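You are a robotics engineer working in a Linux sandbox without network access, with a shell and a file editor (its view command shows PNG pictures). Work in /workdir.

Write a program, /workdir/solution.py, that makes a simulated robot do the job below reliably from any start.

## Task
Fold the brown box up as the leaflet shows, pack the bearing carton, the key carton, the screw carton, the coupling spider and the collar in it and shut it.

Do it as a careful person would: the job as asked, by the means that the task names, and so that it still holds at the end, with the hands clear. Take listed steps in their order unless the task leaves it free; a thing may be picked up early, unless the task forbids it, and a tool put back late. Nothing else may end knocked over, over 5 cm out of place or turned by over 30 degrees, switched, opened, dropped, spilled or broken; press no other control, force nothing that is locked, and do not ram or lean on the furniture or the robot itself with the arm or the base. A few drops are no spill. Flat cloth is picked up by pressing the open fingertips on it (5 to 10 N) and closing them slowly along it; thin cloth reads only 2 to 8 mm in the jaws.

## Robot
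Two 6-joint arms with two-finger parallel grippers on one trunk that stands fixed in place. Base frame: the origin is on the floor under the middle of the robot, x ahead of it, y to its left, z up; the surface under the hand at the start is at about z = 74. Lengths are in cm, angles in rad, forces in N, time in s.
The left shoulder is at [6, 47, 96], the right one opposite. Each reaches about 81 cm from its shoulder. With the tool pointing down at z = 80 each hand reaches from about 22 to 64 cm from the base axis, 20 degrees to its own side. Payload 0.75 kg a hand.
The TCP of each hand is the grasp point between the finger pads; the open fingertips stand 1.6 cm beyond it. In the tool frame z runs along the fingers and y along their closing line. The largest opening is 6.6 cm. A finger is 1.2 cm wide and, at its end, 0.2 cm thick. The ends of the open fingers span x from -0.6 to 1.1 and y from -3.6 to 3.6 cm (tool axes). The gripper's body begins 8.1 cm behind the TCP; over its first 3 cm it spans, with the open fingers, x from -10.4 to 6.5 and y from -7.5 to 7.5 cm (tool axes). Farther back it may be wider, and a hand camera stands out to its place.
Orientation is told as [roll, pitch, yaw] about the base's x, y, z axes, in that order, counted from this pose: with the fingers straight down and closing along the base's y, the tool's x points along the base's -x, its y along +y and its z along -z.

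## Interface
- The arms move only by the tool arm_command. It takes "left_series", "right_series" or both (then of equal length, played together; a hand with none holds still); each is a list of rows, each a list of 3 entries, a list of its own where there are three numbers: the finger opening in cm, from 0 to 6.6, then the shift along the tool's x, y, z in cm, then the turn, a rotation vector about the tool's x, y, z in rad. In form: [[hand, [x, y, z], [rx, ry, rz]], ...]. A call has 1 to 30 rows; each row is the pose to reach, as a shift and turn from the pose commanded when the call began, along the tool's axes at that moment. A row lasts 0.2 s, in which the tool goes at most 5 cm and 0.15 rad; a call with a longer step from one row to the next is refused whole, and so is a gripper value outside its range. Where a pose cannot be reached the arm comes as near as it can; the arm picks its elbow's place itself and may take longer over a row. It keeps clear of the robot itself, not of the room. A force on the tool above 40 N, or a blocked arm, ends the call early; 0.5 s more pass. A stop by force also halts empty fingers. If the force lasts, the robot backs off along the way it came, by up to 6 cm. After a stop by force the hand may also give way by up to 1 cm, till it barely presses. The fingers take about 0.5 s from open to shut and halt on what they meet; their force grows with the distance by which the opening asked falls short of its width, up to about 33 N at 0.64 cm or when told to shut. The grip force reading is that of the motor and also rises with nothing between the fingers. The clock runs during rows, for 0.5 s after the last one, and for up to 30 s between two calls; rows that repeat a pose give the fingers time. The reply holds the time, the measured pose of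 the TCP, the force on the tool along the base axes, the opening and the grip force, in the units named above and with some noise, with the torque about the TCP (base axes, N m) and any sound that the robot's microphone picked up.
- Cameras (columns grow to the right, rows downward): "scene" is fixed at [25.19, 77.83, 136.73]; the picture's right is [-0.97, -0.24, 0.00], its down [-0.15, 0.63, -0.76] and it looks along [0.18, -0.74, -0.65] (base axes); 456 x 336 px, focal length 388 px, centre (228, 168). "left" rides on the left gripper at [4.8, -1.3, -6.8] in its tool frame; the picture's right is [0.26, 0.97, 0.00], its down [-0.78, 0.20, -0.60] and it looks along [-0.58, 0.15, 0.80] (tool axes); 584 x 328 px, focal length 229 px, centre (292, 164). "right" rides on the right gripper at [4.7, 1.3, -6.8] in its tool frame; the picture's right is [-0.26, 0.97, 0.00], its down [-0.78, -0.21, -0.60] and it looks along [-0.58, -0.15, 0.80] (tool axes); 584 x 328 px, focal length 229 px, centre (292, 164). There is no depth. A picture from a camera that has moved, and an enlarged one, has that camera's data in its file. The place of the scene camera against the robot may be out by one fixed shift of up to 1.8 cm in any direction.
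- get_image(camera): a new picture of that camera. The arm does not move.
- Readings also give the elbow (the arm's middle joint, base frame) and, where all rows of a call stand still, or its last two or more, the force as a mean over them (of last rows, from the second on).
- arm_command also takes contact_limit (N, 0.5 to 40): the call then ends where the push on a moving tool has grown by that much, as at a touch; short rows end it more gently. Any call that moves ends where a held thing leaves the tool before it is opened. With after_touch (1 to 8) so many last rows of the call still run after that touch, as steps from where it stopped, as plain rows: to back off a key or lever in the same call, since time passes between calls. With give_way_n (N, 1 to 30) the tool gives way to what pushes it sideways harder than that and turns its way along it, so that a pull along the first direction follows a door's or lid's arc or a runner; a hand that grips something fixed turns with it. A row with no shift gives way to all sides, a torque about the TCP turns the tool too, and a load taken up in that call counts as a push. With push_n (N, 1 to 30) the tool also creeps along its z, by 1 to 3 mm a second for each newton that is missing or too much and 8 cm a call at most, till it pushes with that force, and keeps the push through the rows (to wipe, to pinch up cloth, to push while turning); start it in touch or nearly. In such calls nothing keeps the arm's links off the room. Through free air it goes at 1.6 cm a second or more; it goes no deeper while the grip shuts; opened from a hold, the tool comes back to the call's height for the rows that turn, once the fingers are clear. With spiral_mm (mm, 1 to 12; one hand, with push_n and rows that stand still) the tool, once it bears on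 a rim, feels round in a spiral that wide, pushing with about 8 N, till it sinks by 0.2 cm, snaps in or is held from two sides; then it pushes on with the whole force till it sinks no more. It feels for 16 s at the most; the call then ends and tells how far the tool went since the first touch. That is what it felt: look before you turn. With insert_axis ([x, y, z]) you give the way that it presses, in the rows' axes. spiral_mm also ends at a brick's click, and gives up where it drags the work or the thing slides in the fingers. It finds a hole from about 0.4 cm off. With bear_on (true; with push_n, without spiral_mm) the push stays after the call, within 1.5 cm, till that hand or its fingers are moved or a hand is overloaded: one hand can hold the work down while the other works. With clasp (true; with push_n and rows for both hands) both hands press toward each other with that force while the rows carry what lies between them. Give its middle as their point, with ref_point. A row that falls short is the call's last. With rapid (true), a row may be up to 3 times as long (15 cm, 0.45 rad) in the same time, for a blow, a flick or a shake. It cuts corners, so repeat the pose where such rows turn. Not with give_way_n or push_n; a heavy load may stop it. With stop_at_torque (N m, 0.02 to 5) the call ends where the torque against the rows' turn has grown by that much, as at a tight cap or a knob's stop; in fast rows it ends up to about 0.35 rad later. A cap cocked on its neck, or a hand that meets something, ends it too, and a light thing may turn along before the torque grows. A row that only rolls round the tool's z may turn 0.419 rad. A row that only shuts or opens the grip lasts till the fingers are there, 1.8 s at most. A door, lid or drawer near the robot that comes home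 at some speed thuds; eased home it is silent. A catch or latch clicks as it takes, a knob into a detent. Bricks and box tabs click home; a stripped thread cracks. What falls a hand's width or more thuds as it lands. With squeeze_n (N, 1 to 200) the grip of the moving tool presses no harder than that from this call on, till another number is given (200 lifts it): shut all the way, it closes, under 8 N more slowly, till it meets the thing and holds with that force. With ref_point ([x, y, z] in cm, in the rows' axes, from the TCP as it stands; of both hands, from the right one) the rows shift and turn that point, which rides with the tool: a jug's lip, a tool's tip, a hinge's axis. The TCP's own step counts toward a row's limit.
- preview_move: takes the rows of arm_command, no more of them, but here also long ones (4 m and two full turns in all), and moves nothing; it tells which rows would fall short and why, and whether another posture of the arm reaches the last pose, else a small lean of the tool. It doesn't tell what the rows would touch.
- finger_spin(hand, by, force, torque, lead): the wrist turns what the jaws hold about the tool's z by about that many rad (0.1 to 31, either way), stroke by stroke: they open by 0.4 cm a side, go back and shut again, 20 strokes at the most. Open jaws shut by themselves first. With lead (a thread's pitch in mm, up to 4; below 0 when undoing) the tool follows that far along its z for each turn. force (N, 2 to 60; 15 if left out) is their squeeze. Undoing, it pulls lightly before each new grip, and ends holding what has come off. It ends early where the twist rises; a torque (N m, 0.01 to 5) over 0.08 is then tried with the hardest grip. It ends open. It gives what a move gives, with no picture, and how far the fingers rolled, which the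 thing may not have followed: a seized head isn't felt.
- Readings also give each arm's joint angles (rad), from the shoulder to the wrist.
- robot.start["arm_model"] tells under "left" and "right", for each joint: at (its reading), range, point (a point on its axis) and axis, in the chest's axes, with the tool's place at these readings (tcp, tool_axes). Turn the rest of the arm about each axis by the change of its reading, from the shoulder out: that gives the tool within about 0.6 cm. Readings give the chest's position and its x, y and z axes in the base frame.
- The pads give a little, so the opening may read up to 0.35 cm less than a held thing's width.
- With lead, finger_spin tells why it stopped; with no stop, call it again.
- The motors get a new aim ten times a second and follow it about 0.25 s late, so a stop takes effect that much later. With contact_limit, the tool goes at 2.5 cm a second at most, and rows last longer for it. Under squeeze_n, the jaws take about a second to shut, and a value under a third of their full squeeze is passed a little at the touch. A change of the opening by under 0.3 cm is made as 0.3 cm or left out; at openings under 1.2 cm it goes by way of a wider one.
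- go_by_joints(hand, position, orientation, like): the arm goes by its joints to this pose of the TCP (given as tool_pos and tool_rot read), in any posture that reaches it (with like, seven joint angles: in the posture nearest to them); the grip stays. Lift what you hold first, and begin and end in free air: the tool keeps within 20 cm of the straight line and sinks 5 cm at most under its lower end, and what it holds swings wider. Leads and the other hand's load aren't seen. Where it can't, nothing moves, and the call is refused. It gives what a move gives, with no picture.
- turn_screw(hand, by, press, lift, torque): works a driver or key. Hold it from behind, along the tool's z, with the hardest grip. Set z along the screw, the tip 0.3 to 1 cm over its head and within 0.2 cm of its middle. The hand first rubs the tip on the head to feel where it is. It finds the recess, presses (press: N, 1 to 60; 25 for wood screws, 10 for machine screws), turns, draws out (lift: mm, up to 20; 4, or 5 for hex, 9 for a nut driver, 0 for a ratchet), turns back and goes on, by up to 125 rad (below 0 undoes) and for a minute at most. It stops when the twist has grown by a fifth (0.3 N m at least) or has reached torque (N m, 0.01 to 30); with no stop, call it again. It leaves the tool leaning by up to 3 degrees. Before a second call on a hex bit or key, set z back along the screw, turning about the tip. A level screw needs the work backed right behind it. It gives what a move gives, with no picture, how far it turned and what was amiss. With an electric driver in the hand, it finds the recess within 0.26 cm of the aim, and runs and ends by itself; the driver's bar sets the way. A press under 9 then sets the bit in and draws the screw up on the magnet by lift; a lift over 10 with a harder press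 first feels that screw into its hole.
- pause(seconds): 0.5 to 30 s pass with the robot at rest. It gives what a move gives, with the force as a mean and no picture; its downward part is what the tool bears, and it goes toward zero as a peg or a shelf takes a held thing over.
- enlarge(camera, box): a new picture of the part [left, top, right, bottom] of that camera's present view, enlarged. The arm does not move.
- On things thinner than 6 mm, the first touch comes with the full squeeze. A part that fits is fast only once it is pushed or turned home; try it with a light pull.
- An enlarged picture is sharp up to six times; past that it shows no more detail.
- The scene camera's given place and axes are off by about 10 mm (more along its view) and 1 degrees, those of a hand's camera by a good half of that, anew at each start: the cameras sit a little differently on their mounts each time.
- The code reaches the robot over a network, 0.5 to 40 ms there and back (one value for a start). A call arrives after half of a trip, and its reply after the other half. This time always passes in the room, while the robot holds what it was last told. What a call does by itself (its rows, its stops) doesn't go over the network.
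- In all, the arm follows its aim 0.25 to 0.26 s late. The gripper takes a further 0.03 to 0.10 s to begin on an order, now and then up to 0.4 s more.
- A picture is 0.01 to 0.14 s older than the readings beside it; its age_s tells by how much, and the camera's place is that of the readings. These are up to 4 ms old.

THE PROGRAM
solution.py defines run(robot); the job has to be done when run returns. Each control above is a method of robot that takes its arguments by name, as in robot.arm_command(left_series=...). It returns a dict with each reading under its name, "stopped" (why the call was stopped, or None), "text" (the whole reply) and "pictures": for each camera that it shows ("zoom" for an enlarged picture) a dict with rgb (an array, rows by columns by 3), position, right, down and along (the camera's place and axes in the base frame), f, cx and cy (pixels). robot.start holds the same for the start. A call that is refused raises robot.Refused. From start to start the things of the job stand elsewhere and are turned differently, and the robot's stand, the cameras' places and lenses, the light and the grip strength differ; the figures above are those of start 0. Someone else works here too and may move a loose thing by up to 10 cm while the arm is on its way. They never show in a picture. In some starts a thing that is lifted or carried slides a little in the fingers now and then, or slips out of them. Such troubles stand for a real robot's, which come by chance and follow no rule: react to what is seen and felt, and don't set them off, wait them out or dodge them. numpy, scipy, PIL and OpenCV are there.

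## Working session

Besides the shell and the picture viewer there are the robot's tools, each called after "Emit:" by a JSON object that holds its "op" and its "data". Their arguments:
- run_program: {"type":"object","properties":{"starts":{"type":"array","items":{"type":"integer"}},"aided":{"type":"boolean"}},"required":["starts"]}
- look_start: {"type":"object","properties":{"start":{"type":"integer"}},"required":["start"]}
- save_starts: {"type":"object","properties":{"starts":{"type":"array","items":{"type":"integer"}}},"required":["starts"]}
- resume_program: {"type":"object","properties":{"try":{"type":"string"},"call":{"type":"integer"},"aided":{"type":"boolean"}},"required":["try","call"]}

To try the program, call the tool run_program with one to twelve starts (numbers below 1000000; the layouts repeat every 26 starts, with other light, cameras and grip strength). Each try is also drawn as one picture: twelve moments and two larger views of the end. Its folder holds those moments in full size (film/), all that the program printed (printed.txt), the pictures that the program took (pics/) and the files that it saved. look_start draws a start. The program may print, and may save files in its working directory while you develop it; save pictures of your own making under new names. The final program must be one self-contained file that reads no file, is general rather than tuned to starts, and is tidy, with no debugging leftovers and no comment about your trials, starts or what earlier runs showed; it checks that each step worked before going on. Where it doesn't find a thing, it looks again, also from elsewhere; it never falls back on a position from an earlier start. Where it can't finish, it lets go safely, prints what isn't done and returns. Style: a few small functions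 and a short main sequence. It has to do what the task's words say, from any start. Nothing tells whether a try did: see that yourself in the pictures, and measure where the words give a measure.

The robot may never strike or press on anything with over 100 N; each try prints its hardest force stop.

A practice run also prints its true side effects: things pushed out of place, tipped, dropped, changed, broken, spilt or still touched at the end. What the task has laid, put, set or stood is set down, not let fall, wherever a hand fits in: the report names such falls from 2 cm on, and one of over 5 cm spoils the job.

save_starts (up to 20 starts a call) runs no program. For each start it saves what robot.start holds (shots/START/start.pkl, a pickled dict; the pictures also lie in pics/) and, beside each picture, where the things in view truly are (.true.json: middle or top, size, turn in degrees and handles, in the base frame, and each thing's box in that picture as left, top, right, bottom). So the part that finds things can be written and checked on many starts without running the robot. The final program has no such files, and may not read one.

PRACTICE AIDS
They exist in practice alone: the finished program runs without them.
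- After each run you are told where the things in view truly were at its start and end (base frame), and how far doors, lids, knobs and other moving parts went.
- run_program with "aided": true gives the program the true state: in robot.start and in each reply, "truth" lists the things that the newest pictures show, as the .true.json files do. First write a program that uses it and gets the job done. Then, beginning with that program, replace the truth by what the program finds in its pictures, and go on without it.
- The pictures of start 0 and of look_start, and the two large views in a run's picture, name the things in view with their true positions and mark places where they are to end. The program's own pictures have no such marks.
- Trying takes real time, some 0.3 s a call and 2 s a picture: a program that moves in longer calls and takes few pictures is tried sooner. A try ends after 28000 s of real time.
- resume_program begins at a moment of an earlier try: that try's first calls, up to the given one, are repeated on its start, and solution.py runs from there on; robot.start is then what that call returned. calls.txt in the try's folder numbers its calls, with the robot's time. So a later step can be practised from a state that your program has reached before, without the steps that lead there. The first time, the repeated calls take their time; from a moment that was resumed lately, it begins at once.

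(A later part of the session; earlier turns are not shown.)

```bash
cd /workdir && sed -n 621,1150p solution.py
```

```text
def resting(arm):
    return Pose(np.array([32.0, 42.0 * arm.side, TABLE + 24]), np.diag([-1.0, 1.0, -1.0]), OPEN)


def take_view(rig, arm):
    return View(arm, rig.robot.get_image(camera=arm.name)['pictures'][arm.name])


def around(box, distance, step, angle):
    shifts, turns = np.arange(-distance, distance + 0.1, step), np.arange(-angle, angle + 1, 5 * step)
    return [(*(box.place + change), box.lid_side) for change in product(shifts, shifts, turns)]


def spot_blank(box, view):
    """Matches the flat blank in one view, however far off the camera is, and returns it or None."""
    anywhere = [product(range(24, 55, 3), range(-30, 31, 3), range(-90, 90, 15), [side])
                for side in (1, -1)]
    for places in (around(box, 0, 1, 0), around(box, 9, 1.5, 15), *anywhere):
        seen = box.copy()
        view.locate(view.arm.offsets, view.arm.mount)
        search(seen, [view], places)
        share = fit(seen, [view], (), (20, 20, 12, 12, 8, 8, 5, 3, 2, 1, 1, 1), camera_play=(1.5, 0.06))
        if share > 0.8 and view.found > 200:
            return seen
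    return None


def spot_fingertips(views):
    """The pixels of the two fingertips in the views of one hand."""
    dark = np.float32(np.median([view.light for view in views], 0) < 0.6)
    tips = []
    for corners in views[0].finger_pixels():
        x, y = corners[0].astype(int)
        drawn = np.float32(filled(dark.shape, [corners])[y - 12:y + 24, x - 18:x + 18])
        misfit = cv2.matchTemplate(dark[y - 26:y + 38, x - 32:x + 32], drawn, cv2.TM_SQDIFF)
        tips.append(corners[0] + cv2.minMaxLoc(misfit)[2] - 14)
    return np.array(tips)


def adjust(rig, box, views, fingertips):
    """Fits joint offsets, camera mounts and the blank's place; returns the views that agree."""
    play = np.tile(np.repeat([0.06, 0.06, 0.4, 0.01], 3), 2)

    def misses(values):
        box.place[:] = values[24:]
        for arm, (offsets, mount) in zip(rig.arms, values[:24].reshape(2, 2, 6).copy()):
            arm.offsets, arm.mount = offsets, mount
        for view in views:
            view.locate(view.arm.offsets, view.arm.mount)
            gaps = view.pixels(box.to_base(view.marks)) - view.targets
            yield ((gaps * view.across).sum(1) * view.weights)[::4]
            if view.arm in fingertips:
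                yield (view.finger_pixels()[:, 0] - fingertips[view.arm]).ravel()

    values = np.concatenate([np.r_[arm.offsets, arm.mount] for arm in rig.arms] + [box.place])
    values = least_squares(lambda x: np.hstack([*misses(x), 2 * x[:24] / play]), values, max_nfev=6).x
    errors = [np.sqrt(np.mean(miss ** 2)) for miss in misses(values) if len(miss) > 4]
    for arm in rig.arms:
        arm.aim = arm.pose()
    return [view for view, error in zip(views, errors) if error < max(1.5, max(errors) / 2)]


def settle(rig, box, views):
    """Adjusts everything, leaving out views that disagree, and tells whether enough remained."""
    own = {arm: [view for view in views if view.arm is arm] for arm in rig.arms}
    if min(map(len, own.values())) < 7:
        return False
    agreeing = adjust(rig, box, views, {arm: spot_fingertips(own[arm]) for arm in own})
    return agreeing == views or settle(rig, box, agreeing)


def viewpoints(arm, box, count):
    """Varied poses from which this hand sees the blank."""
    poses = []
    for along, heading, distance, tilt, roll in 2 * qmc.Halton(5, scramble=False).random(400) - 1:
        point = box.to_base([0, 7 + 20 * along, 0])
        pose = looking(arm, point, 180 * heading, 34 + 8 * distance, 25 * tilt, 25 * roll)
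        x, y, z = pose.tip
        if arm.reaches(pose, 0.2) and 22 < x < 50 and y * arm.side > -12 and z > TABLE + 16:
            poses.append(pose)
    return sorted(poses[:count], key=lambda pose: arm.joints(pose)[5])


def calibrate(rig):
    """Finds the flat blank and learns from its outline where the hands and cameras truly are."""
    box = Box([36, 0, 0], 1)
    for aside in (6, 15, 10):
        views = []
        for arm in rig.arms:
            rig.travel({other: resting(other) for other in rig.arms})
            poses, looks = [looking(arm, [36, aside * arm.side, TABLE], 0, 40)], 0
            while poses:
                rig.travel({arm: poses.pop(0)})
                rig.restate(arm)
                view = take_view(rig, arm)
                seen = spot_blank(box, view)
                if seen:
                    box = box if views else seen
                    views.append(view)
                    adjust(rig, box, views, {})
                looks += 1
                if looks == 1:
                    poses = viewpoints(arm, box, 12)
        if settle(rig, box, views):
            return box
    raise Failed('the flat box was not found')


def overlooking(arm, point, distance, more=0.0):
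    """A pose from which the hand sees the point from its own side, turned by so much more."""
    for tilt, aside in product(range(0, -31, -5), range(0, 10, 3)):
        target = np.add(point, [0, aside * arm.side, 0])
        pose = looking(arm, target, -90 * arm.side + more, distance, tilt)
        if arm.reaches(pose, 0.1):
            return pose
    return resting(arm)


def stand_back(rig, box, more=0.0):
    """Takes each hand to where it has a good view of its end of the box."""
    for arm in rig.arms:
        rig.rise(arm, 10)
    rig.travel({arm: overlooking(arm, box.to_base([0, v, 0]), 33 + more / 4, more)
                for arm, v in zip(rig.ends(box), (22, -11))})


def look(rig, box, *loose):
    """Stands back and measures where the box lies and how far the loose panels are folded."""
    for more in (0, 25, -15):
        stand_back(rig, box, more)
        views = [take_view(rig, arm) for arm in rig.arms]
        for places in (around(box, 0, 1, 0), around(box, 12, 1.5, 30)):
            seen = box.copy()
            search(seen, views, places)
            if recognise(seen, views, loose) > 0.7:
                box.place, box.folds = seen.place, seen.folds
                return
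    raise Failed('the box was not recognised')


def glance(rig, box, arm):
    """Checks from close by that the box has not moved, and refines its place for this hand.

    A doubt that a look from farther off has cleared is not raised again at the same place.
    """
    view, seen = take_view(rig, arm), box.copy()
    share = fit(seen, [view], scales=(6, 4, 3, 2, 2, 1, 1), place_play=(0.3, 0.3, 0.5),
                camera_play=(0.01, 0.001))
    if share > 0.55:
        box.place = seen.place
    elif share < 0.35 and view.expected > 120 and np.abs(box.place - box.doubted_place).max() > 1.5:
        box.doubted_place = box.place.copy()
        raise Failed('the box is not where it was')


def approach(rig, box, arm, pose, height=9.0):
    """Brings the hand over a pose, with a last glance at the box between the open fingers."""
    rig.hover(arm, pose._replace(width=OPEN), height)
    glance(rig, box, arm)
    if pose.width < OPEN:
        rig.move(arm, arm.aim._replace(width=pose.width))


def let_go(rig):
    """Opens the hands, lifts them off the work and frees their grip of any limit."""
    for arm in rig.arms:
        arm.aim, arm.laden = arm.pose(), False
        free = arm.aim._replace(width=min(arm.width + 2, OPEN))
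        for pose in (free, shifted(free, 5 * (UP - free.axes[:, 2]))):
            with suppress(Blocked):
                rig.play({arm: arm.straight([pose], 1.5, 0.1)}, wait=3, squeeze_n=200)


def until(rig, box, goal, done, step, loose=(), tries=4):
    """Repeats a step until a look at the box shows that it has worked."""
    while not done():
        if not tries:
            raise Failed(f'could not {goal}')
        tries -= 1
        try:
            step()
        except Failed as trouble:
            print(f'While trying to {goal}: {trouble}')
            let_go(rig)
        look(rig, box, *loose)


# ------------------------------------------------------------------------------------- holding

def check_card(arm, what):
    if not 0.08 < arm.width < 0.6:
        raise Failed(f'the {what} is not between the fingers')


def pin(rig, box, arm, spot, lean, camera, force=21.0):
    """Holds the flat card down with the shut hand, which leans toward v."""
    def pressing():
        pose = box.pose([*spot, CARD], [0, sin(lean), -cos(lean)], [0, camera, 0], 0, -force * UP)
        return pose._replace(tip=pose.tip + 0.45 * np.sign(pose.axes[2, 0]) * pose.axes[:, 0])

    approach(rig, box, arm, pressing())
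    rig.land(arm, pressing())
    rig.move(arm, pressing())


def steady(rig, box, arm):
    """Holds the box down by its far wall."""
    def astride():
        return box.pose([8.15, -3.5, 3.3], [0, sin(32), -cos(32)], [0, 1, 0], 2.4)

    approach(rig, box, arm, astride())
    rig.move(arm, astride(), astride()._replace(width=0), wait=4)
    check_card(arm, 'wall')
    rig.move(arm, astride()._replace(width=0, push=-6 * UP))


def withdraw(rig, box, arm):
    """Lets go of the wall and clears the way for the lid."""
    pose = shifted(arm.aim, 0)._replace(width=2.4)
    rig.move(arm, pose, wait=3)
    rig.move(arm, backed_off(pose, 4), shifted(pose, box.axes @ [0, -15, 8]))


def leaning(arm, tip, camera):
    """The most upright pose of the shut hand that reaches this point."""
    away = unit((tip - arm.shoulder) * [1, 1, 0])
    for lean in range(8, 42, 2):
        z = sin(lean) * away - cos(lean) * UP
        y = unit(np.cross(z, camera))
        pose = Pose(tip, np.c_[np.cross(y, z), y, z], 0)
        if arm.reaches(pose, 0.05):
            break
    return shifted(pose, (tip[2] - lowest(pose)) * UP)


def drag(rig, box, goal):
    """Slides the box along the table under the fingertips of both hands."""
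    lid_spot = next((spot for spot in ([0, 25, CARD], [3, 25, CARD], [3, 21, CARD])
                     if box.to_base(spot)[0] > 28 and abs(box.to_base(spot)[1]) < 24), [3, 17, CARD])
    floor_spot = [0, -7, CARD]
    if box.folds['front wall'] > 45:
        lid_spot, floor_spot = [0, 22, CARD], [0.7, 0.2, CARD]
    back, front = rig.ends(box)
    grips = (back, lid_spot, (0, back.side, 0)), (front, floor_spot, (-1, 0, 0))
    for arm, spot, camera in grips:
        approach(rig, box, arm, leaning(arm, box.to_base(spot), camera))
        rig.land(arm, leaning(arm, box.to_base(spot), camera))
    places = np.linspace(box.place, goal, int(np.abs((goal - box.place) * [1.5, 1.5, 0.6]).max()) + 4)
    paths = {}
    for arm, spot, camera in grips:
        poses = [leaning(arm, Box(place, box.lid_side).to_base(spot), camera) for place in places]
        way = poses[-1].tip - poses[0].tip
        way /= max(np.linalg.norm(way), 1.0)
        press = 7 + 4 * np.linalg.norm(way) - 2 * way @ unit(poses[0].tip - arm.shoulder)
        paths[arm] = ([poses[0]._replace(push=-press * UP)] * 2
                      + [pose._replace(push=5 * way - press * UP) for pose in poses + poses[-1:] * 2]
                      + poses[-1:])
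    box.place = goal.copy()
    rig.play(paths)


def bring(rig, box, x, y, leeway=1.0, v=0.0):
    """Lays the box square at a place that suits the next step; it matters most at this v."""
    goal = Box([x, y * box.lid_side, 0], box.lid_side)

    def there():
        miss = box.to_base([0, v, 0]) - goal.to_base([0, v, 0])
        return (np.abs([*miss[:2], box.place[2]]) < leeway * np.array([0.9, 1.2, 3.5])).all()

    until(rig, box, 'slide the box into reach', there, partial(drag, rig, box, goal.place), tries=7)


def bring_between_hands(rig, box, leeway):
    """Lays the box where both hands reach into it, with its lid clear of the tools on the left."""
    bring(rig, box, 33, -5.5 if box.lid_side > 0 else 0, leeway)


# ------------------------------------------------------------------------------------ creasing

# For each panel: the box's place and leeway, the hand (0 on the lid's side), a point of the hinge,
# the way outward, its length, and the camera's side and the hand's tilt for lifting and swinging.
Layout = namedtuple('Layout', 'station hand hinge outward length lifting swinging')
LAYOUTS = {
    'near side': Layout((40.6, -8, 1), 1, (-8.15, -1.5), (-1, 0), 4.85, (0, -1, 10), (0, 1, -25)),
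    'far side': Layout((33.3, -8.5, 1), 1, (8.15, -1.5), (1, 0), 4.85, (0, -1, 10), (0, 1, -25)),
    'inner wall': Layout((34, -8, 3), 1, (0, -14.12), (0, -1), 4.38, (-1, 0, 10), None),
    'far wing': Layout((34, -8, 1.5), 0, (7.7, 24), (1, 0), 4.1, (0, 1, 10), (0, -1, -22)),
    'near wing': Layout((40, -14, 1), 0, (-7.7, 24), (-1, 0), 4.1, (0, 1, 10), (0, -1, -18)),
    'flap': Layout((39, -14, 2), 0, (0, 29.75), (0, 1), 3.97, (1, 0, 10), (1, 0, 5)),
}


class Crease:
    """Poses of a hand that is open across a panel's hinge.

    Points and forces are (outward from the hinge, up from the table).
    """

    def __init__(self, box, layout, stance):
        self.box, self.tilt = box, stance[2]
        self.hinge, self.camera = np.array([*layout.hinge, 0.0]), np.array([*stance[:2], 0.0])
        self.plane = np.array([[*layout.outward, 0.0], UP])

    def pose(self, point, roll, width=OPEN, push=(0, 0)):
        """The outer fingertip is at the point, and the hand is rolled in over the hinge."""
        across, square = np.array([[cos(roll), sin(roll)], [sin(roll), -cos(roll)]]) @ self.plane
        fingers = cos(self.tilt) * square - sin(self.tilt) * self.camera
        camera = cos(self.tilt) * self.camera + sin(self.tilt) * square
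        tip = self.hinge + point @ self.plane - width / 2 * across - 0.45 * np.sign(self.tilt) * camera
        return self.box.pose(tip, fingers, camera, width, push @ self.plane)

    def outer_tip(self, pose):
        corner = pose.tip + 0.45 * np.sign(self.tilt) * pose.axes[:, 0]
        tips = corner + np.outer([-0.5, 0.5], pose.width * pose.axes[:, 1])
        return max((self.box.from_base(tips) - self.hinge) @ self.plane.T, key=lambda tip: tip[0])


def outside(fold, radius):
    """A point on a panel's outer face."""
    return radius * np.array([cos(fold), sin(fold)]) + CARD / 2 * np.array([sin(fold), 1 - cos(fold)])


def pinch_up(rig, box, name, force):
    """Lifts a flat panel a little by one fingertip pressed against its edge.

    The other fingertip bears on the card behind the hinge and slides toward it meanwhile,
    so that its friction keeps up the pinch.
    """
    layout = LAYOUTS[name]
    arm, crease = rig.ends(box)[layout.hand], Crease(box, layout, layout.lifting)
    length, width = layout.length, layout.length + 0.9

    def standing(lift, gap=0.0, push=(-4, -force)):
        return crease.pose((length + gap, max(lift, 0)), bearing([width, lift - CARD]), width, push)

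    def pinching(fold):
        span = outside(fold, length) + [0.1, 0.05 - CARD]
        pose = crease.pose(outside(fold, length), bearing(span), np.linalg.norm(span), (-6, -force))
        return pose._replace(width=length - min(0.3 * fold, 1.2))

    bring(rig, box, *layout.station, layout.hinge[1])
    approach(rig, box, arm, standing(-0.4, 0.7))
    rig.land(arm, standing(-0.4, 0.7))
    rig.move(arm, standing(-0.4, 0.7, (0, -1)), standing(-0.4, -0.7, (0, -1)), step=0.3)
    crease.hinge += (crease.outer_tip(arm.pose())[0] - length) * crease.plane[0]
    rig.move(arm, standing(-0.3))
    rig.move(arm, standing(0.05), swing=0.012)
    rig.move(arm, pinching(0), squeeze_n=24, wait=3)
    rig.move(arm, *map(pinching, (1, 2, 3, 4, *range(6, 43, 3))), wait=8)
    rig.move(arm, crease.pose((length + 0.7, 2.0), 10), squeeze_n=200)
    box.folds[name] = 15


def swing_over(rig, box, name, pinned, most, force, lean=4):
    """Takes a lifted edge on the finger's face, swings the panel over and lets the crease set."""
    layout = LAYOUTS[name]
    arm, crease = rig.ends(box)[layout.hand], Crease(box, layout, layout.swinging)

    def pushing(fold, push=5.0):
        roll, width = np.interp(fold, [40, 130], [-4, -lean]), np.interp(fold, [60, 120], [OPEN, 2.5])
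        if fold < 80:
            depth = np.interp(fold, [14, 45], [0.9, 1.1]) * np.array([cos(80), sin(80)])
            return crease.pose(outside(fold, layout.length) - depth, roll, width, (-push, 0))
        square = -push * sin(fold), push * cos(fold)
        return crease.pose(outside(fold, layout.length - 1.1), roll, width, square)

    def beside():
        return crease.pose((layout.length + 0.7, 0), -4)

    bring(rig, box, *layout.station[:2], 2.5, layout.hinge[1])
    pin(rig, box, rig.ends(box)[1 - layout.hand], *pinned)
    approach(rig, box, arm, beside())
    rig.land(arm, beside())
    rig.move(arm, shifted(beside(), 0.1 * UP), *map(pushing, np.linspace(12, 40, 8)))
    rig.move(arm, *map(pushing, np.linspace(45, 90, 8)))
    rig.move(arm, *map(pushing, np.linspace(95, most, 8)), pushing(most, force))
    rig.robot.pause(seconds=10)
    easing = [pushing(fold, 0) for fold in np.linspace(most, 80, 6)]
    rig.move(arm, *easing, crease.pose((2, 9), -4), wait=0)
    box.folds[name] = 0.6 * most


def lift_edge(rig, box, name):
    forces = [19, 17, 21, 14] * 5
    until(rig, box, f'lift the {name}', lambda: box.folds[name] > 9,
          lambda: pinch_up(rig, box, name, forces.pop(0)), (name,), len(forces))


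def fold_up(rig, box, name, wanted, swings):
    """Folds a panel till it stays at the wanted angle, by these swings, each firmer than the last."""
    def step():
        lift_edge(rig, box, name)
        swing_over(rig, box, name, *swings.pop(0))

    loose = tuple(other for other in PANELS if carried_by(other, name))
    until(rig, box, f'fold the {name}', lambda: box.folds[name] > wanted, step, loose, len(swings))


def fold_sides(rig, box):
    for name, u in (('near side', 1), ('far side', -1)):
        fold_up(rig, box, name, 87, [(((u, 3), -36, -1), 150, force) for force in (17, 20, 23, 24)])


def fold_lid_edges(rig, box):
    pinned = (0, 17.5), 36, 1
    for name, most in (('far wing', 147), ('near wing', 152)):
        fold_up(rig, box, name, 86, [(pinned, most + more, 8) for more in (0, 5, 10, 10)])
    fold_up(rig, box, 'flap', 54, [(pinned, most, 6, 20) for most in (108, 114, 120, 120)])


# --------------------------------------------------------------------------------------- walls

# For each ear: the box's place and leeway, and where and how the other hand holds it down.
EARS = {
    'far back ear': ((32.8, -7.8, 1.1), ((0, -11.5), 15, 1)),
    'far front ear': ((33, -8, 2), ((0, 15), -10, -1)),
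    'near back ear': ((37.3, -7, 1.5), ((0, -11.5), 25, 1)),
    'near front ear': ((37.3, -7, 1.8), ((0, 15), -10, -1)),
}
LID_HINGES = 'back wall', 'lid'


def turn_ear(rig, box, arm, where, end):
    """Takes an ear between the fingers and turns it in, far enough to spring back square."""
    s, name = (1 if where == 'far' else -1), f'{where} {end} ear'
    start = box.folds[name] if box.folds[name] > 20 else -20
    along = np.array([0, 1 if end == 'back' else -1, 0])
    fingers = np.array([0.05, -0.08, 0]) * (name == 'far back ear') - UP

    def astride(fold, side, width, camera):
        rising, inward = np.array([[s * cos(side), 0, sin(side)], [-s * sin(side), 0, cos(side)]])
        ear = cos(fold) * along + sin(fold) * inward
        tip = [8.15 * s, 0, -0.6] + 8.32 * along + 3.5 * rising + 4.2 * ear
        return box.pose(tip, fingers, camera * ear, width)

    def path(camera):
        turning = [astride(fold, 88, 0, camera) for fold in np.linspace(max(start, 0), 154, 16)]
        return [astride(start, box.folds[where + ' side'], OPEN, camera)._replace(axes=turning[0].axes),
                *turning]

    camera = min((1, -1), key=lambda c: max(abs(arm.joints(pose)[5]) for pose in path(c)))
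    approach(rig, box, arm, path(camera)[0])
    first, shut, *poses = path(camera)
    rig.move(arm, first, shut._replace(width=2), shut, step=1.5, squeeze_n=20, wait=3)
    check_card(arm, 'ear')
    rig.move(arm, *poses, swing=0.1, wait=20)
    rig.move(arm, *[astride(fold, 87, 2.5 * (fold < 125), camera) for fold in range(145, 84, -15)],
             swing=0.14, wait=0, squeeze_n=200)
    rig.rise(arm, 9)
    box.folds[name] = 82


def fold_ear(rig, box, name):
    def step():
        (station, pinned), (where, end, _) = EARS[name], name.split()
        arm, other = rig.ends(box)[::1 if end == 'back' else -1]
        bring(rig, box, *station)
        pin(rig, box, other, *pinned, 16)
        turn_ear(rig, box, arm, where, end)

    until(rig, box, f'turn in the {name}', lambda: box.folds[name] > 55, step, (name,))


def at_front(box, v, z, roll, width, finger, push=NO_PUSH):
    """The hand rolled toward the front wall, with its inner (1) or outer (-1) fingertip at v, z."""
    tip = [0, v, z] - finger * width / 2 * np.array([0, cos(roll), sin(roll)])
    return box.pose(tip, [0, sin(roll), -cos(roll)], [-1, 0, 0], width, push)


def raise_front(rig, box, arm):
    """Slides one finger under the lifted edge and swings the front wall up on it."""
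    path = [(-20.0, 0.15), (-18.0, 0.15), (-16.5, 1.8)]
    path += [(-8.65 - 7.3 * cos(angle), 7.3 * sin(angle)) for angle in range(25, 106, 10)]
    approach(rig, box, arm, at_front(box, *path[0], 45, OPEN, -1), 12)
    poses = [at_front(box, v, z, 45, OPEN, -1) for v, z in path]
    rig.land(arm, shifted(poses[0], -0.05 * UP))
    for i in range(0, 12, 3):
        rig.move(arm, *poses[i:i + 3], step=1.0)
    rig.move(arm, at_front(box, -13, 6.5, 45, OPEN, -1), at_front(box, -22, 6.5, 45, OPEN, -1))


def rolling(box, fold):
    """The inner fingertip pushes the inner wall over, near its top at first so that this folds too."""
    top, radius = min(0.8 * fold, 85), np.interp(fold, [0, 60, 100, 150], [0.6, 1.1, 2.1, 3.9])
    v = -8.65 + 0.66 * sin(top) + radius * sin(fold) - 0.15 * cos(fold)
    z = 4.96 + 0.66 * cos(top) + radius * cos(fold) + 0.15 * sin(fold)
    roll = np.interp(fold, [30, 140], [45, 0])
    push = 20 / (radius + 0.66) * np.array([0, max(cos(fold), 0), -sin(fold)])
    return at_front(box, v, z, roll, 3.5 if fold < 80 else (v + 8.7) / cos(roll), 1, push)


def roll_front(rig, box, arm):
    """Stands the front wall against the ears and rolls the inner wall over them."""
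    poses = [at_front(box, -8.65 - 6.5 * cos(angle), 6.5 * sin(angle), 45, 3.2, 1)
             for angle in range(38, 89, 10)]
    rig.move(arm, at_front(box, -18, 5, 45, 3.2, 1))
    rig.move(arm, *poses, step=1.0)
    for start in range(0, 150, 30):
        rig.move(arm, *[rolling(box, fold) for fold in range(start + 3, start + 31, 3)])


def reroll_front(rig, box, arm):
    """Takes a half-rolled front wall between the fingers and rolls it in again."""
    outer_tip = partial(at_front, box, roll=35, width=OPEN, finger=-1)
    approach(rig, box, arm, outer_tip(-14, 2.8), 12)
    rig.move(arm, outer_tip(-14, 2.8), outer_tip(-8.8, 3.3), step=0.7)
    rig.move(arm, *[rolling(box, fold) for fold in range(75, 151, 3)], step=0.3)


def seat_front(rig, box, arm):
    """Works the foot of the inner wall toward the front wall."""
    for roll in (0, 8, 0, -8, -16):
        rig.move(arm, at_front(box, -8.3, 1.5, roll, 0, 1), wait=2)
    poses = [at_front(box, 0.06 * roll - 7.07, 1.3, roll, 1.5, 1, -5 * UP) for roll in (-18, -2)]
    rig.move(arm, *poses, swing=0.02)
    rig.move(arm, at_front(box, -8.3, 1.9, 0, 3, 0), wait=4)
    box.folds.update({'front wall': 90, 'wall top': 85, 'inner wall': 95})


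def press_home(rig, box, arm):
    """Presses the rolled wall down, so that its tabs go fully into their slots."""
    def on_top(height, force):
        return box.pose([0, -8.15, height], -UP, [0, -1, 0], 5, -force * UP)

    approach(rig, box, arm, on_top(6, 0))
    rig.move(arm, on_top(6, 0))
    for force in (0, 8, 16, 24):
        rig.move(arm, on_top(5.1, force), step=0.4)
```

```bash
cd /workdir && sed -n 1151,1680p solution.py
```

```text
    rig.move(arm, on_top(6, 0), shifted(on_top(10, 0), box.axes @ [0, -5, 0]))
    box.folds.update({'wall top': 90 if rig.clicks else 40, 'inner wall': 90})


def lock_front(rig, box):
    back, front = rig.ends(box)
    if box.folds['front wall'] < 10:
        lift_edge(rig, box, 'inner wall')
    bring(rig, box, 36, -8 if box.lid_side > 0 else 2, 2.5)  # clear of the tools on the left
    pin(rig, box, back, (0, 7), -22, -1)
    if box.folds['front wall'] < 35:
        raise_front(rig, box, front)
    else:
        rig.hover(front, at_front(box, -18, 5, 45, 3.2, 1), 12)
    half_rolled = box.folds['wall top'] + box.folds['inner wall'] > 70
    (reroll_front if half_rolled else roll_front)(rig, box, front)
    seat_front(rig, box, front)
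    press_home(rig, box, front)


def lid_angle(box):
    return box.folds['back wall'] + box.folds['lid']


def at_back(box, radius, angle, roll, finger):
    """The open hand rolled toward the back wall, with one fingertip on an arc about its hinge."""
    return at_front(box, 8.65 + radius * cos(angle), 0.15 + radius * sin(angle), -roll, OPEN, -finger)


def swing_back(rig, box):
    """Slides one finger under the lid's end and swings the back wall up against the ears."""
    def under(angle, radius=22.3):
        return at_back(box, radius, angle, np.interp(angle, [40, 100], [40, 54]), -1)

    back, front = rig.ends(box)
    lift_edge(rig, box, 'flap')
    bring(rig, box, 39, -15, 1.5, 20)
    steady(rig, box, front)
    approach(rig, box, back, under(0, 26.3), 12)
    rig.land(back, under(0, 26.3))
    rig.move(back, under(0, 24.3), under(4, 22.8), step=0.7)
    rig.move(back, *map(under, range(10, 101, 6)), step=1.0)
    rig.robot.pause(seconds=5)
    rig.move(back, *map(under, range(90, 39, -10)), under(40, 29))
    withdraw(rig, box, front)
    box.folds['back wall'] = 40


def lay_open(rig, box):
    """Lays the lid, which has sprung back part of the way, on the table again."""
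    back, front = rig.ends(box)
    steady(rig, box, front)
    poses = [at_back(box, 19.6, angle, 0, 1) for angle in np.linspace(lid_angle(box) + 12, 0, 12)]
    rig.hover(back, poses[0], 24)
    rig.move(back, *poses)
    rig.robot.pause(seconds=10)
    rig.rise(back, 10)
    withdraw(rig, box, front)
    box.folds.update({'back wall': 0, 'lid': 0})


def fold_back(rig, box):
    until(rig, box, 'fold the back wall', lambda: lid_angle(box) > 25,
          partial(swing_back, rig, box), LID_HINGES)
    until(rig, box, 'lay the lid open', lambda: lid_angle(box) < 4,
          partial(lay_open, rig, box), LID_HINGES)


def fold_box(rig, box):
    fold_sides(rig, box)
    lift_edge(rig, box, 'inner wall')
    for name in EARS:
        fold_ear(rig, box, name)
    until(rig, box, 'lock the front wall', lambda: rig.clicks >= 2 and box.folds['front wall'] > 80,
          partial(lock_front, rig, box), ('front wall', 'inner wall'))
    fold_back(rig, box)
    fold_lid_edges(rig, box)


# --------------------------------------------------------------------------------------- parts

def blueness(light, warmth, green):
    return np.maximum(-1.2 - 1.3 * warmth, -2.5 * light * (warmth + 0.45) - 0.6)


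def greenness(light, warmth, green):
    return np.minimum(2.3 * green * np.maximum(1.3 * light, 1) - 0.25, -2 * warmth)


def orangeness(light, warmth, green):
    return np.minimum(1.6 * light * warmth - 0.2, 1.2 - 5 * np.abs(green))


def redness(light, warmth, green):
    return -0.5 - 2 * green


def blackness(light, warmth, green):
    """Blackened steel is dark, or violet where it shines."""
    dark = 0.8 - 1.8 * light - 3 * np.abs(green + 0.08) * (light > 0.2) - np.maximum(warmth + 0.25, 0)
    violet = np.minimum(11 * (0.12 * warmth - green) - 0.3, 0.8 - 3 * np.abs(warmth + 0.48))
    return np.maximum(dark, np.minimum(violet, 1.3 - light))


# A part's shape is a bar of this size, repeated at each turn after which it looks the same. Then
# its width in the fingers, its place (u, v) in the box, the fingers' line there, and its colour.
Part = namedtuple('Part', 'bar symmetry width slot closing colour')
PARTS = {
    'bearing carton': Part((5.2, 5.2, 1.8), 90, 5.2, (-2.9, 4.4), (1, 0, 0), blueness),
    'key carton': Part((5.6, 3.6, 1.8), 180, 3.6, (0.0, -3.8), (1, 0, 0), greenness),
    'screw carton': Part((5.0, 4.0, 2.0), 180, 4.0, (3.5, 4.5), (1, 0, 0), orangeness),
    'coupling spider': Part((4.4, 1.0, 1.6), 60, 4.2, (-4.6, -1.6), (0, 1, 0), redness),
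    'collar': Part((3.9, 1.1, 1.6), 30, 4.0, (4.5, -1.6), (0, 1, 0), blackness),
}


def bars(name):
    """The corners of the bars that make up a part, from the middle of its foot."""
    corners = np.array(list(product((-0.5, 0.5), (-0.5, 0.5), (0, 1)))) * PARTS[name].bar
    return np.array([corners @ about_z(np.radians(yaw)) for yaw in range(0, 180, PARTS[name].symmetry)])


BARS = {name: bars(name) for name in PARTS}


def part_corners(name, place):
    return BARS[name] @ about_z(np.radians(place[3])).T + place[:3]


def ground_at(box, point):
    """The height of the card or the table under a point."""
    u, v, _ = box.from_base(point)
    return TABLE + CARD * (abs(u) < 8.2 and -8.7 < v < 30)


def in_work_area(x, y):
    """Whether a place is within reach and not among the other job's things on the left."""
    return 20 < x < 78 and -54 < y < np.interp(x, [33, 50], [28, 54])


def fit_part(view, name, place, blob):
    """Lays a part's shape over a blob of its colour; returns how well it fits, and its place."""
    covered = filled(view.shape, [view.grid[blob]])
    votes = cv2.GaussianBlur(np.float32(~view.fingers * (1.6 * covered + 0.6 * blob - 1)), (0, 0), 1.2)

    def shape(other):
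        return filled(view.shape, view.pixels(part_corners(name, other)))

    for step in (0.8, 0.5, 0.3, 0.2, 0.1, 0.05):
        turns = range(0, PARTS[name].symmetry, 15) if step > 0.3 else (0, -20 * step, 20 * step)
        changes = product((0, -step, step), (0, -step, step), [0], turns)
        place = max((place + change for change in changes), key=lambda other: votes[shape(other)].sum())
    drawn = shape(place)
    spill = (blob & ~grown(drawn, 2)).sum() / blob.sum()
    unseen = sample(view.fingers, view.pixels(part_corners(name, place)), True).mean()
    coloured = blob[drawn].mean() / (0.33 if name.endswith('carton') else 0.6)
    return min(covered[drawn].mean(), coloured) - 2 * spill - unseen, place


def spot_part(view, box, name):
    """How well the best match of a part in this view fits, and its place (x, y, z, yaw)."""
    colour, height = PARTS[name].colour(view.light, view.warmth, view.green), PARTS[name].bar[2]
    matches = [(0, None)]
    for threshold in (-0.3, -0.15, 0, 0.2, 0.4):
        labels = ndimage.label(grown(grown((colour > threshold) & ~view.fingers, 1), -1))[0]
        for number in np.flatnonzero(np.bincount(labels[colour > 0.25])[1:] > 40) + 1:
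            blob = labels == number
            middle = view.on_level(view.grid[blob].mean(0), TABLE + height / 2)
            place = np.array([*middle[:2], ground_at(box, middle), 0])
            size = filled(view.shape, view.pixels(part_corners(name, place))).sum()
            nearby = in_work_area(*middle[:2]) and np.linalg.norm(middle - view.eye) < 46
            if nearby and 0.2 * size < blob.sum() < 1.6 * size:
                matches.append(fit_part(view, name, place, blob))
    return max(matches, key=lambda match: match[0])


# ------------------------------------------------------------------------------------- packing

SEARCH_POINTS = [(57, 16), (57, -12), (57, 32), (57, -28), (57, 2), (66, -16), (66, 16), (46, 28),
                 (46, -24), (52, 44), (52, -40), (46, 6), (46, -6), (32, 16), (32, -24), (32, 1),
                 (32, -1)]
GRIP_HEIGHT = 0.45


def find_parts(rig, box):
    """Looks into the box and over the table till all parts are found; returns their places."""
    qualities, places = dict.fromkeys(PARTS, 0.75), {}
    for x, y in (box.place[:2], *SEARCH_POINTS):
        unsure = [name for name in PARTS if qualities[name] < 0.86]
        if not unsure:
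            break
        arm, other = rig.arms[::1 if y > 0 else -1]
        rig.travel({arm: overlooking(arm, [x, y, TABLE], 30), other: resting(other)})
        view = take_view(rig, arm)
        for name in unsure:
            quality, place = spot_part(view, box, name)
            if quality and in_place(box, name, place):
                quality += 0.1
            if quality > qualities[name]:
                qualities[name], places[name] = quality, place
    return places


def wall_distance(box, points):
    """How far these points are, seen from above, from the standing panels."""
    rim = box.to_base(box.folded(EDGES[0]))
    return cKDTree(rim[rim[:, 2] > TABLE + 3, :2]).query(np.array(points)[:, :2])[0]


def wall_room(box, pose):
    """The gap between the fingers and the walls, at the height of the rim."""
    corners = FINGER[:8] + [0, pose.width / 2, 0] - FINGERTIP
    fingers = box.from_base(pose.tip + np.array([corners, corners * [1, -1, 1]]) @ pose.axes.T)
    low, high = fingers[:, :4], fingers[:, 4:]
    at_rim = low + (high - low) * (5 - low[..., 2:]) / (high - low)[..., 2:]
    beyond = np.abs(at_rim[..., :2]).max(2) - 8.15
    return (-beyond if ground_at(box, pose.tip) > TABLE else beyond).min()


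def hand_corners(pose):
    """The outermost points of the hand: its bracket, its camera and the ends of its rail."""
    return pose.tip + [[-11.5, 0, -11], [6.5, 0, -9], [0, 7.5, -10], [0, -7.5, -10]] @ pose.axes.T


def part_distance(name, place, points):
    """How far these points are, seen from above, from a part."""
    offsets = np.abs((points - place[:3]) @ about_z(np.radians(place[3])))[:, :2]
    beyond = offsets - [PARTS[name].bar[0] / 2, PARTS[name].width / 2]
    return np.linalg.norm(np.maximum(beyond, 0), axis=1)


def gripping(tip, heading, lean, camera, width):
    """The fingers on both sides of the heading and leaning toward it; camera is 1 for ahead."""
    ahead = np.array([cos(heading), sin(heading), 0])
    y, z = camera * np.cross(ahead, UP), sin(lean) * ahead - cos(lean) * UP
    return Pose(np.array(tip, float), np.c_[np.cross(y, z), y, z], width)


def backed_off(pose, distance):
    return shifted(pose, -distance * pose.axes[:, 2])


def setting_down(box, arm, name, grip):
    """The cost and the pose of the best way to set a part, held by this grip, in its place."""
    part, pitch, choices = PARTS[name], np.degrees(np.arcsin(grip.axes[2, 0])), [(np.inf, grip)]
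    tip, across = box.to_base([*part.slot, CARD + GRIP_HEIGHT]), bearing(box.axes @ part.closing)
    skews = (0, -15, 15, -30, 30) if part.symmetry < 90 else [0]
    for tilt, side, skew in product(range(-9, 10, 3), (90, -90), skews):
        pose = gripping(tip, across + side + skew, pitch + tilt, 1, part.width)
        if arm.reaches(pose, 0.04) and arm.reaches(shifted(pose, 7 * UP), 0.04):
            off_stand = np.max(hand_corners(pose)[:, ::2] - [STAND_FRONT, STAND_TOP], 1).min()
            room = min(0.4, wall_room(box, pose), off_stand - 2)
            choices.append((2 * abs(tilt) + 40 * (0.4 - room), pose._replace(width=0)))
    return min(choices, key=lambda choice: choice[0])


def best_grip(rig, box, name, places):
    """The cost, arm and pose of the handiest grip; there is no arm if the part is too far off."""
    part, place, choices = PARTS[name], places[name], [(np.inf, None, None)]
    headings, width = place[3] + np.arange(0, 360, part.symmetry), min(part.width + 1.8, OPEN)
    for arm, heading, camera, lean in product(rig.arms, headings, (1, -1), range(0, 17, 4)):
        pose = gripping(place[:3] + GRIP_HEIGHT * UP, heading, lean, camera, width)
        if arm.reaches(pose, 0.05) and arm.reaches(backed_off(pose, 9), 0.05):
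            tips = pose.tip + np.outer([-0.5, 0.5], pose.width * pose.axes[:, 1])
            gaps = [part_distance(other, places[other], tips).min() for other in set(places) - {name}]
            room = min(1.2, wall_room(box, pose) + 0.5, *gaps)
            overhang = max(hand_corners(pose)[0, 0] - place[0] - 7, 0)
            cost = lean + 50 * (1.2 - room) + 10 * overhang + setting_down(box, arm, name, pose)[0]
            choices.append((cost, arm, pose))
    return min(choices, key=lambda choice: choice[0])


def slide_nearer(rig, name, place):
    """Draws a far part into easy reach under the fingertips."""
    top = place[:3] + PARTS[name].bar[2] * UP
    arm, other = sorted(rig.arms, key=lambda arm: np.linalg.norm(top - arm.shoulder))
    goal = np.array([50.0, 16.0 * arm.side, top[2]])
    poses = [gripping(top + 0.2 * UP, bearing(top - arm.shoulder), lean, -1, 2.6)
             for lean in range(0, 45, 2)]
    pose = next((pose for pose in poses if arm.reaches(pose, 0.03)), poses[-1])
    push = 5 * unit(goal - top) - 12 * UP
    rig.travel({other: resting(other)})
    rig.hover(arm, pose, 6)
    rig.move(arm, shifted(pose, UP), wait=0)
    rig.move(arm, pose, pose._replace(push=-12 * UP), step=0.4)
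    rig.move(arm, pose._replace(push=push), shifted(pose, goal - top)._replace(push=push), step=1.0)


def lower(rig, arm, *poses):
    """Lowers the hand through the poses, and tells whether nothing was in its way."""
    for pose in poses:
        rig.move(arm, pose, step=0.6)
        if arm.pose().tip[2] > pose.tip[2] + 0.9:
            return False
    return True


def pick_up(rig, box, arm, name, place, grip):
    """Takes a last look at a part and grips it; returns the grip as it was made."""
    part, other = PARTS[name], rig.arms[arm.side > 0]
    rig.travel({other: resting(other)})
    above = backed_off(grip, 8.5)._replace(width=OPEN)
    rig.hover(arm, above, above.tip[2] - TABLE)
    quality, seen = spot_part(take_view(rig, arm), box, name)
    if quality < 0.5 or np.linalg.norm(seen[:2] - place[:2]) > 2:
        raise Failed(f'the {name} is not where it was')
    twist = (seen[3] - place[3] + part.symmetry / 2) % part.symmetry - part.symmetry / 2
    axes = grip.axes if name == 'collar' else about_z(np.radians(twist)) @ grip.axes
    grip = Pose(seen[:3] + GRIP_HEIGHT * UP, axes, grip.width)
    rig.move(arm, backed_off(grip, 6), wait=0)
    if not lower(rig, arm, backed_off(grip, 3.2), grip):
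        raise Failed(f'the fingers do not get down beside the {name}')
    rig.move(arm, grip._replace(width=0), squeeze_n=16, wait=4)
    if not 1.5 < arm.width < part.width + 0.6:
        raise Failed(f'the {name} is not in the fingers')
    return grip


def carry(rig, box, arm, pose):
    """Carries a part to above this pose, no higher than the other parts and the walls demand."""
    steps = [arm.aim, *arm.by_joints(pose)]
    heights = np.interp(wall_distance(box, [step.tip for step in steps]), [6, 11], [7.5, 3.9])
    dips = [3.3 * np.linalg.norm((step.axes @ arm.aim.axes.T)[2, :2]) for step in steps]
    heights = TABLE + np.maximum.accumulate(heights) + dips
    steps = [shifted(step, (z - step.tip[2]) * UP) for step, z in zip(steps, heights)]
    rig.play({arm: arm.straight(steps, 2, 0.12)})
    rig.restate(arm)


def set_down(rig, box, arm, pose):
    """Carries the held part to a pose, and tells whether it got all the way down."""
    carry(rig, box, arm, pose)
    if arm.width < 1:
        raise Failed('the part slipped out of the fingers')
    return lower(rig, arm, shifted(pose, 3.3 * UP), pose)


def put_in(rig, box, arm, name, grip):
    """Sets the part that is held by this grip in its place in the box, or else puts it back."""
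    arm.laden = True
    placed = set_down(rig, box, arm, setting_down(box, arm, name, grip)[1])
    if not placed:
        set_down(rig, box, arm, grip._replace(width=0))
    arm.laden = False
    rig.move(arm, arm.aim._replace(width=arm.width + 0.6), squeeze_n=200, wait=2)
    if not placed:
        raise Failed(f'something is in the way of the {name}')


def in_place(box, name, place):
    """Whether a part lies in its own place, clear of where the wings and the flap go in."""
    u, v, _ = box.from_base(part_corners(name, place)).T
    clear = -7.6 < u.min() and u.max() < 7.25 and -7.55 < v.min()
    return clear and np.linalg.norm(box.from_base(place[:3])[:2] - PARTS[name].slot) < 1.3


def pack(rig, box):
    """Puts the parts in, the handiest first, and looks at all of them after each."""
    places, tried, laid, packed = {}, [], set(), set()

    def all_in():
        bring_between_hands(rig, box, 2.5 if tried else 1)
        places.clear()
        places.update(find_parts(rig, box))
        for name in laid & set(places):
            (packed.add if in_place(box, name, places[name]) else packed.discard)(name)
        return packed == set(PARTS)

    def step():
        loose = [name for name in places if name not in packed]
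        if not loose:
            raise Failed('not found: ' + ', '.join(set(PARTS) - packed))
        astray = [name for name in loose if places[name][2] > TABLE]
        grips = {name: best_grip(rig, box, name, places) for name in astray or loose}
        name = min(grips, key=lambda name: grips[name][0])
        arm, grip = grips[name][1:]
        tried.append(name)
        if arm is None or not astray and tried.count(name) % 4 == 0:
            slide_nearer(rig, name, places[name])
        else:
            grip = pick_up(rig, box, arm, name, places[name], grip)
            laid.discard(name)
            put_in(rig, box, arm, name, grip)
            laid.add(name)
            packed.add(name)

    until(rig, box, 'pack the parts', all_in, step, tries=20)


# ----------------------------------------------------------------------------------------- lid

def on_lid(angle, reach, depth):
    """A point so far along the lid and under it, when it has swung up from the table by the angle."""
    wall = min(angle, 90)
    return np.array([0, 8.65 + 4.8 * cos(wall) + reach * cos(angle) - depth * sin(angle),
                     0.15 + 4.8 * sin(wall) + reach * sin(angle) + depth * cos(angle)])


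def raise_back(rig, box):
    """Lifts back wall and lid by the rear of a wing, far enough to stay up."""
    def holding(angle, width=0):
        push = 3 * np.array([0, cos(angle + 45), sin(angle + 45)]) * (angle > start)
        return box.pose(on_lid(angle, 6.0, 2.0) - [7.7, 0, 0], [0, sin(angle / 3), -cos(angle / 3)],
                        [0, 1, 0], width, push)

    back, front = rig.ends(box)
    bring_between_hands(rig, box, 1.8)
    start = max(lid_angle(box) - 4, 0)
    steady(rig, box, front)
    approach(rig, box, back, holding(start, 3), 9 + start / 3)
    rig.move(back, holding(start, 3), holding(start), squeeze_n=15, wait=4)
    check_card(back, 'wing')
    rig.move(back, *map(holding, np.linspace(start + 5, 77, 15)))
    rig.robot.pause(seconds=15)
    rig.move(back, holding(55), holding(40), holding(40, 3), squeeze_n=200, wait=3)
    rig.rise(back, 18)
    withdraw(rig, box, front)
    box.folds['back wall'] = 20


def behind_lid(box, angle):
    """One fingertip behind the lid, with the lid's end between the open fingers.

    While the lid is low, the hand keeps to its far corner, away from the tools beside the mat.
    """
    lean, aside = np.interp(angle, [40, 90], [50, 33]), np.interp(angle, [40, 100], [1, 0])
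    slope, depth = max(angle, 86 - lean), np.interp(angle, [50, 100, 150], [4.0, 2.3, 3.5])
    tip = on_lid(angle, 16.4, -0.15) - depth * np.array([0, cos(slope), sin(slope)])
    tip[::2] = 5.3 * aside, max(tip[2], 0.5)
    across = np.array([0, cos(lean), -sin(lean)])
    return box.pose(tip - OPEN / 2 * across, [-0.3 * aside, -sin(lean), -cos(lean)], [-1, 0, 0], OPEN)


def spanning(box, front, rear, push=NO_PUSH):
    """The two fingertips at these points, one behind the other along v."""
    middle, across = (front + rear) / 2, rear - front
    return box.pose(middle, [0, across[2], -across[1]], [-1, 0, 0], np.linalg.norm(across), push)


def backing(box, angle, gap=0.0):
    """One fingertip on the lid near its hinge and the other behind the back wall."""
    front, v = on_lid(angle, 5.5, -0.15), 8.8 + gap
    return spanning(box, front, np.array([0, v, front[2] - np.sqrt(OPEN ** 2 - (v - front[1]) ** 2)]))


def tucking(box, angle, fold, reach, push):
    """One fingertip on the lid near its end and the other so far along the flap."""
    beyond, under = outside(fold, reach)
    on_flap = on_lid(angle, 16.3 + beyond, under - CARD / 2)
    return spanning(box, on_flap, on_lid(angle, 13.5, -0.15), np.array([0, push, 0]))


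def swing_lid(rig, box):
    """Pushes the lid over from behind and ends with that hand across its hinge."""
    back, front = rig.ends(box)
    start = min(lid_angle(box) - 5, 135)
    end = box.folded({name: np.array([[0, 29.75, 0]]) for name in PANELS})[list(PANELS).index('lid')]
    offset = box.axes @ (end - on_lid(lid_angle(box), 16.3, 0))

    def pushing(angle):
        return shifted(behind_lid(box, angle), offset * np.interp(angle - start, [5, 35], [1, 0]))

    if start < 70:
        steady(rig, box, front)
    beyond = shifted(pushing(start), box.axes @ [0, 5 * cos(start + 8), 5 * sin(start + 8)])
    rig.hover(back, beyond, max(20, end[2] + 8))
    rig.move(back, beyond, pushing(start))
    if start < 70:
        rig.move(back, *map(pushing, np.linspace(start, 100, 10)), step=1.0)
        withdraw(rig, box, front)
    rig.move(back, *map(pushing, np.linspace(start if start >= 70 else 100, 140, 7)), step=1.0)
    rig.move(back, *[spanning(box, on_lid(145, reach + 6.5, -0.8), on_lid(145, reach, -0.15))
                     for reach in (12, 8, 4, 0)], step=1.0)
    rig.move(back, backing(box, 148, 1.2), backing(box, 152, 0.2), step=0.7)


def tuck_flap(rig, box, arm):
    """Bends the flap under, far enough to pass behind the front wall, and lowers it in."""
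    start = np.clip(lid_angle(box) - 1, 158, 165)
    rig.hover(arm, tucking(box, start, 50, 3, 0), 18)
    for fold, push in ((50, 0), (65, 0), (80, 3), (95, 6), (110, 9), (120, 10)):
        rig.move(arm, tucking(box, start + 0.2 * push, fold, 3, push), step=0.6)
    for stage in ((168, 117, 3, 10), (171, 112, 3, 10), (174, 108, 2.4, 8), (175, 100, 1.8, 4)):
        rig.move(arm, tucking(box, *stage), step=0.5)
    rig.move(arm, spanning(box, on_lid(174, 19.5, -0.6), on_lid(174, 13.5, -0.15)), step=0.6)


def press_lid(rig, box, arm):
    """Presses the lid down with one fingertip till the other meets the top of the front wall."""
    for height, force in ((6.8, 0), (6.0, 5), (5.1, 10)):
        rig.move(arm, box.pose([0, -6.35, height], -UP, [-1, 0, 0], 3.5, -force * UP), step=0.4)
        if arm.pose().tip[2] > TABLE + height + 0.5:
            raise Failed('the lid does not go down')


def close_lid(rig, box):
    back, front = rig.ends(box)
    if lid_angle(box) < 171:
        swing_lid(rig, box)
        tuck_flap(rig, box, front)
        press_lid(rig, box, front)
        rig.move(back, shifted(back.aim, box.axes @ [0, 2, 2]), shifted(back.aim, box.axes @ [0, 6, 8]))
    else:
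        rig.hover(front, box.pose([0, -6.35, 7], -UP, [-1, 0, 0], 3.5), 12)
        press_lid(rig, box, front)
    rig.robot.pause(seconds=5)
    box.folds.update({'back wall': 88, 'lid': 92, 'flap': 88})


def shut(rig, box):
    until(rig, box, 'raise the back wall', lambda: lid_angle(box) > 14,
          partial(raise_back, rig, box), LID_HINGES)
    until(rig, box, 'shut the lid', lambda: lid_angle(box) > 174 and box.folds['flap'] > 80,
          partial(close_lid, rig, box), LID_HINGES)


# ---------------------------------------------------------------------------------------- main

def run(robot):
    rig = Rig(robot)
    jobs = {'folding the box': fold_box, 'packing the parts': pack, 'shutting the lid': shut}
    try:
        box = calibrate(rig)
        look(rig, box)
        for job in list(jobs):
            jobs[job](rig, box)
            del jobs[job]
    except (Failed, robot.Refused) as trouble:
        let_go(rig)
        print(f'Gave up: {trouble}. Not done: {", ".join(jobs)}.')
```

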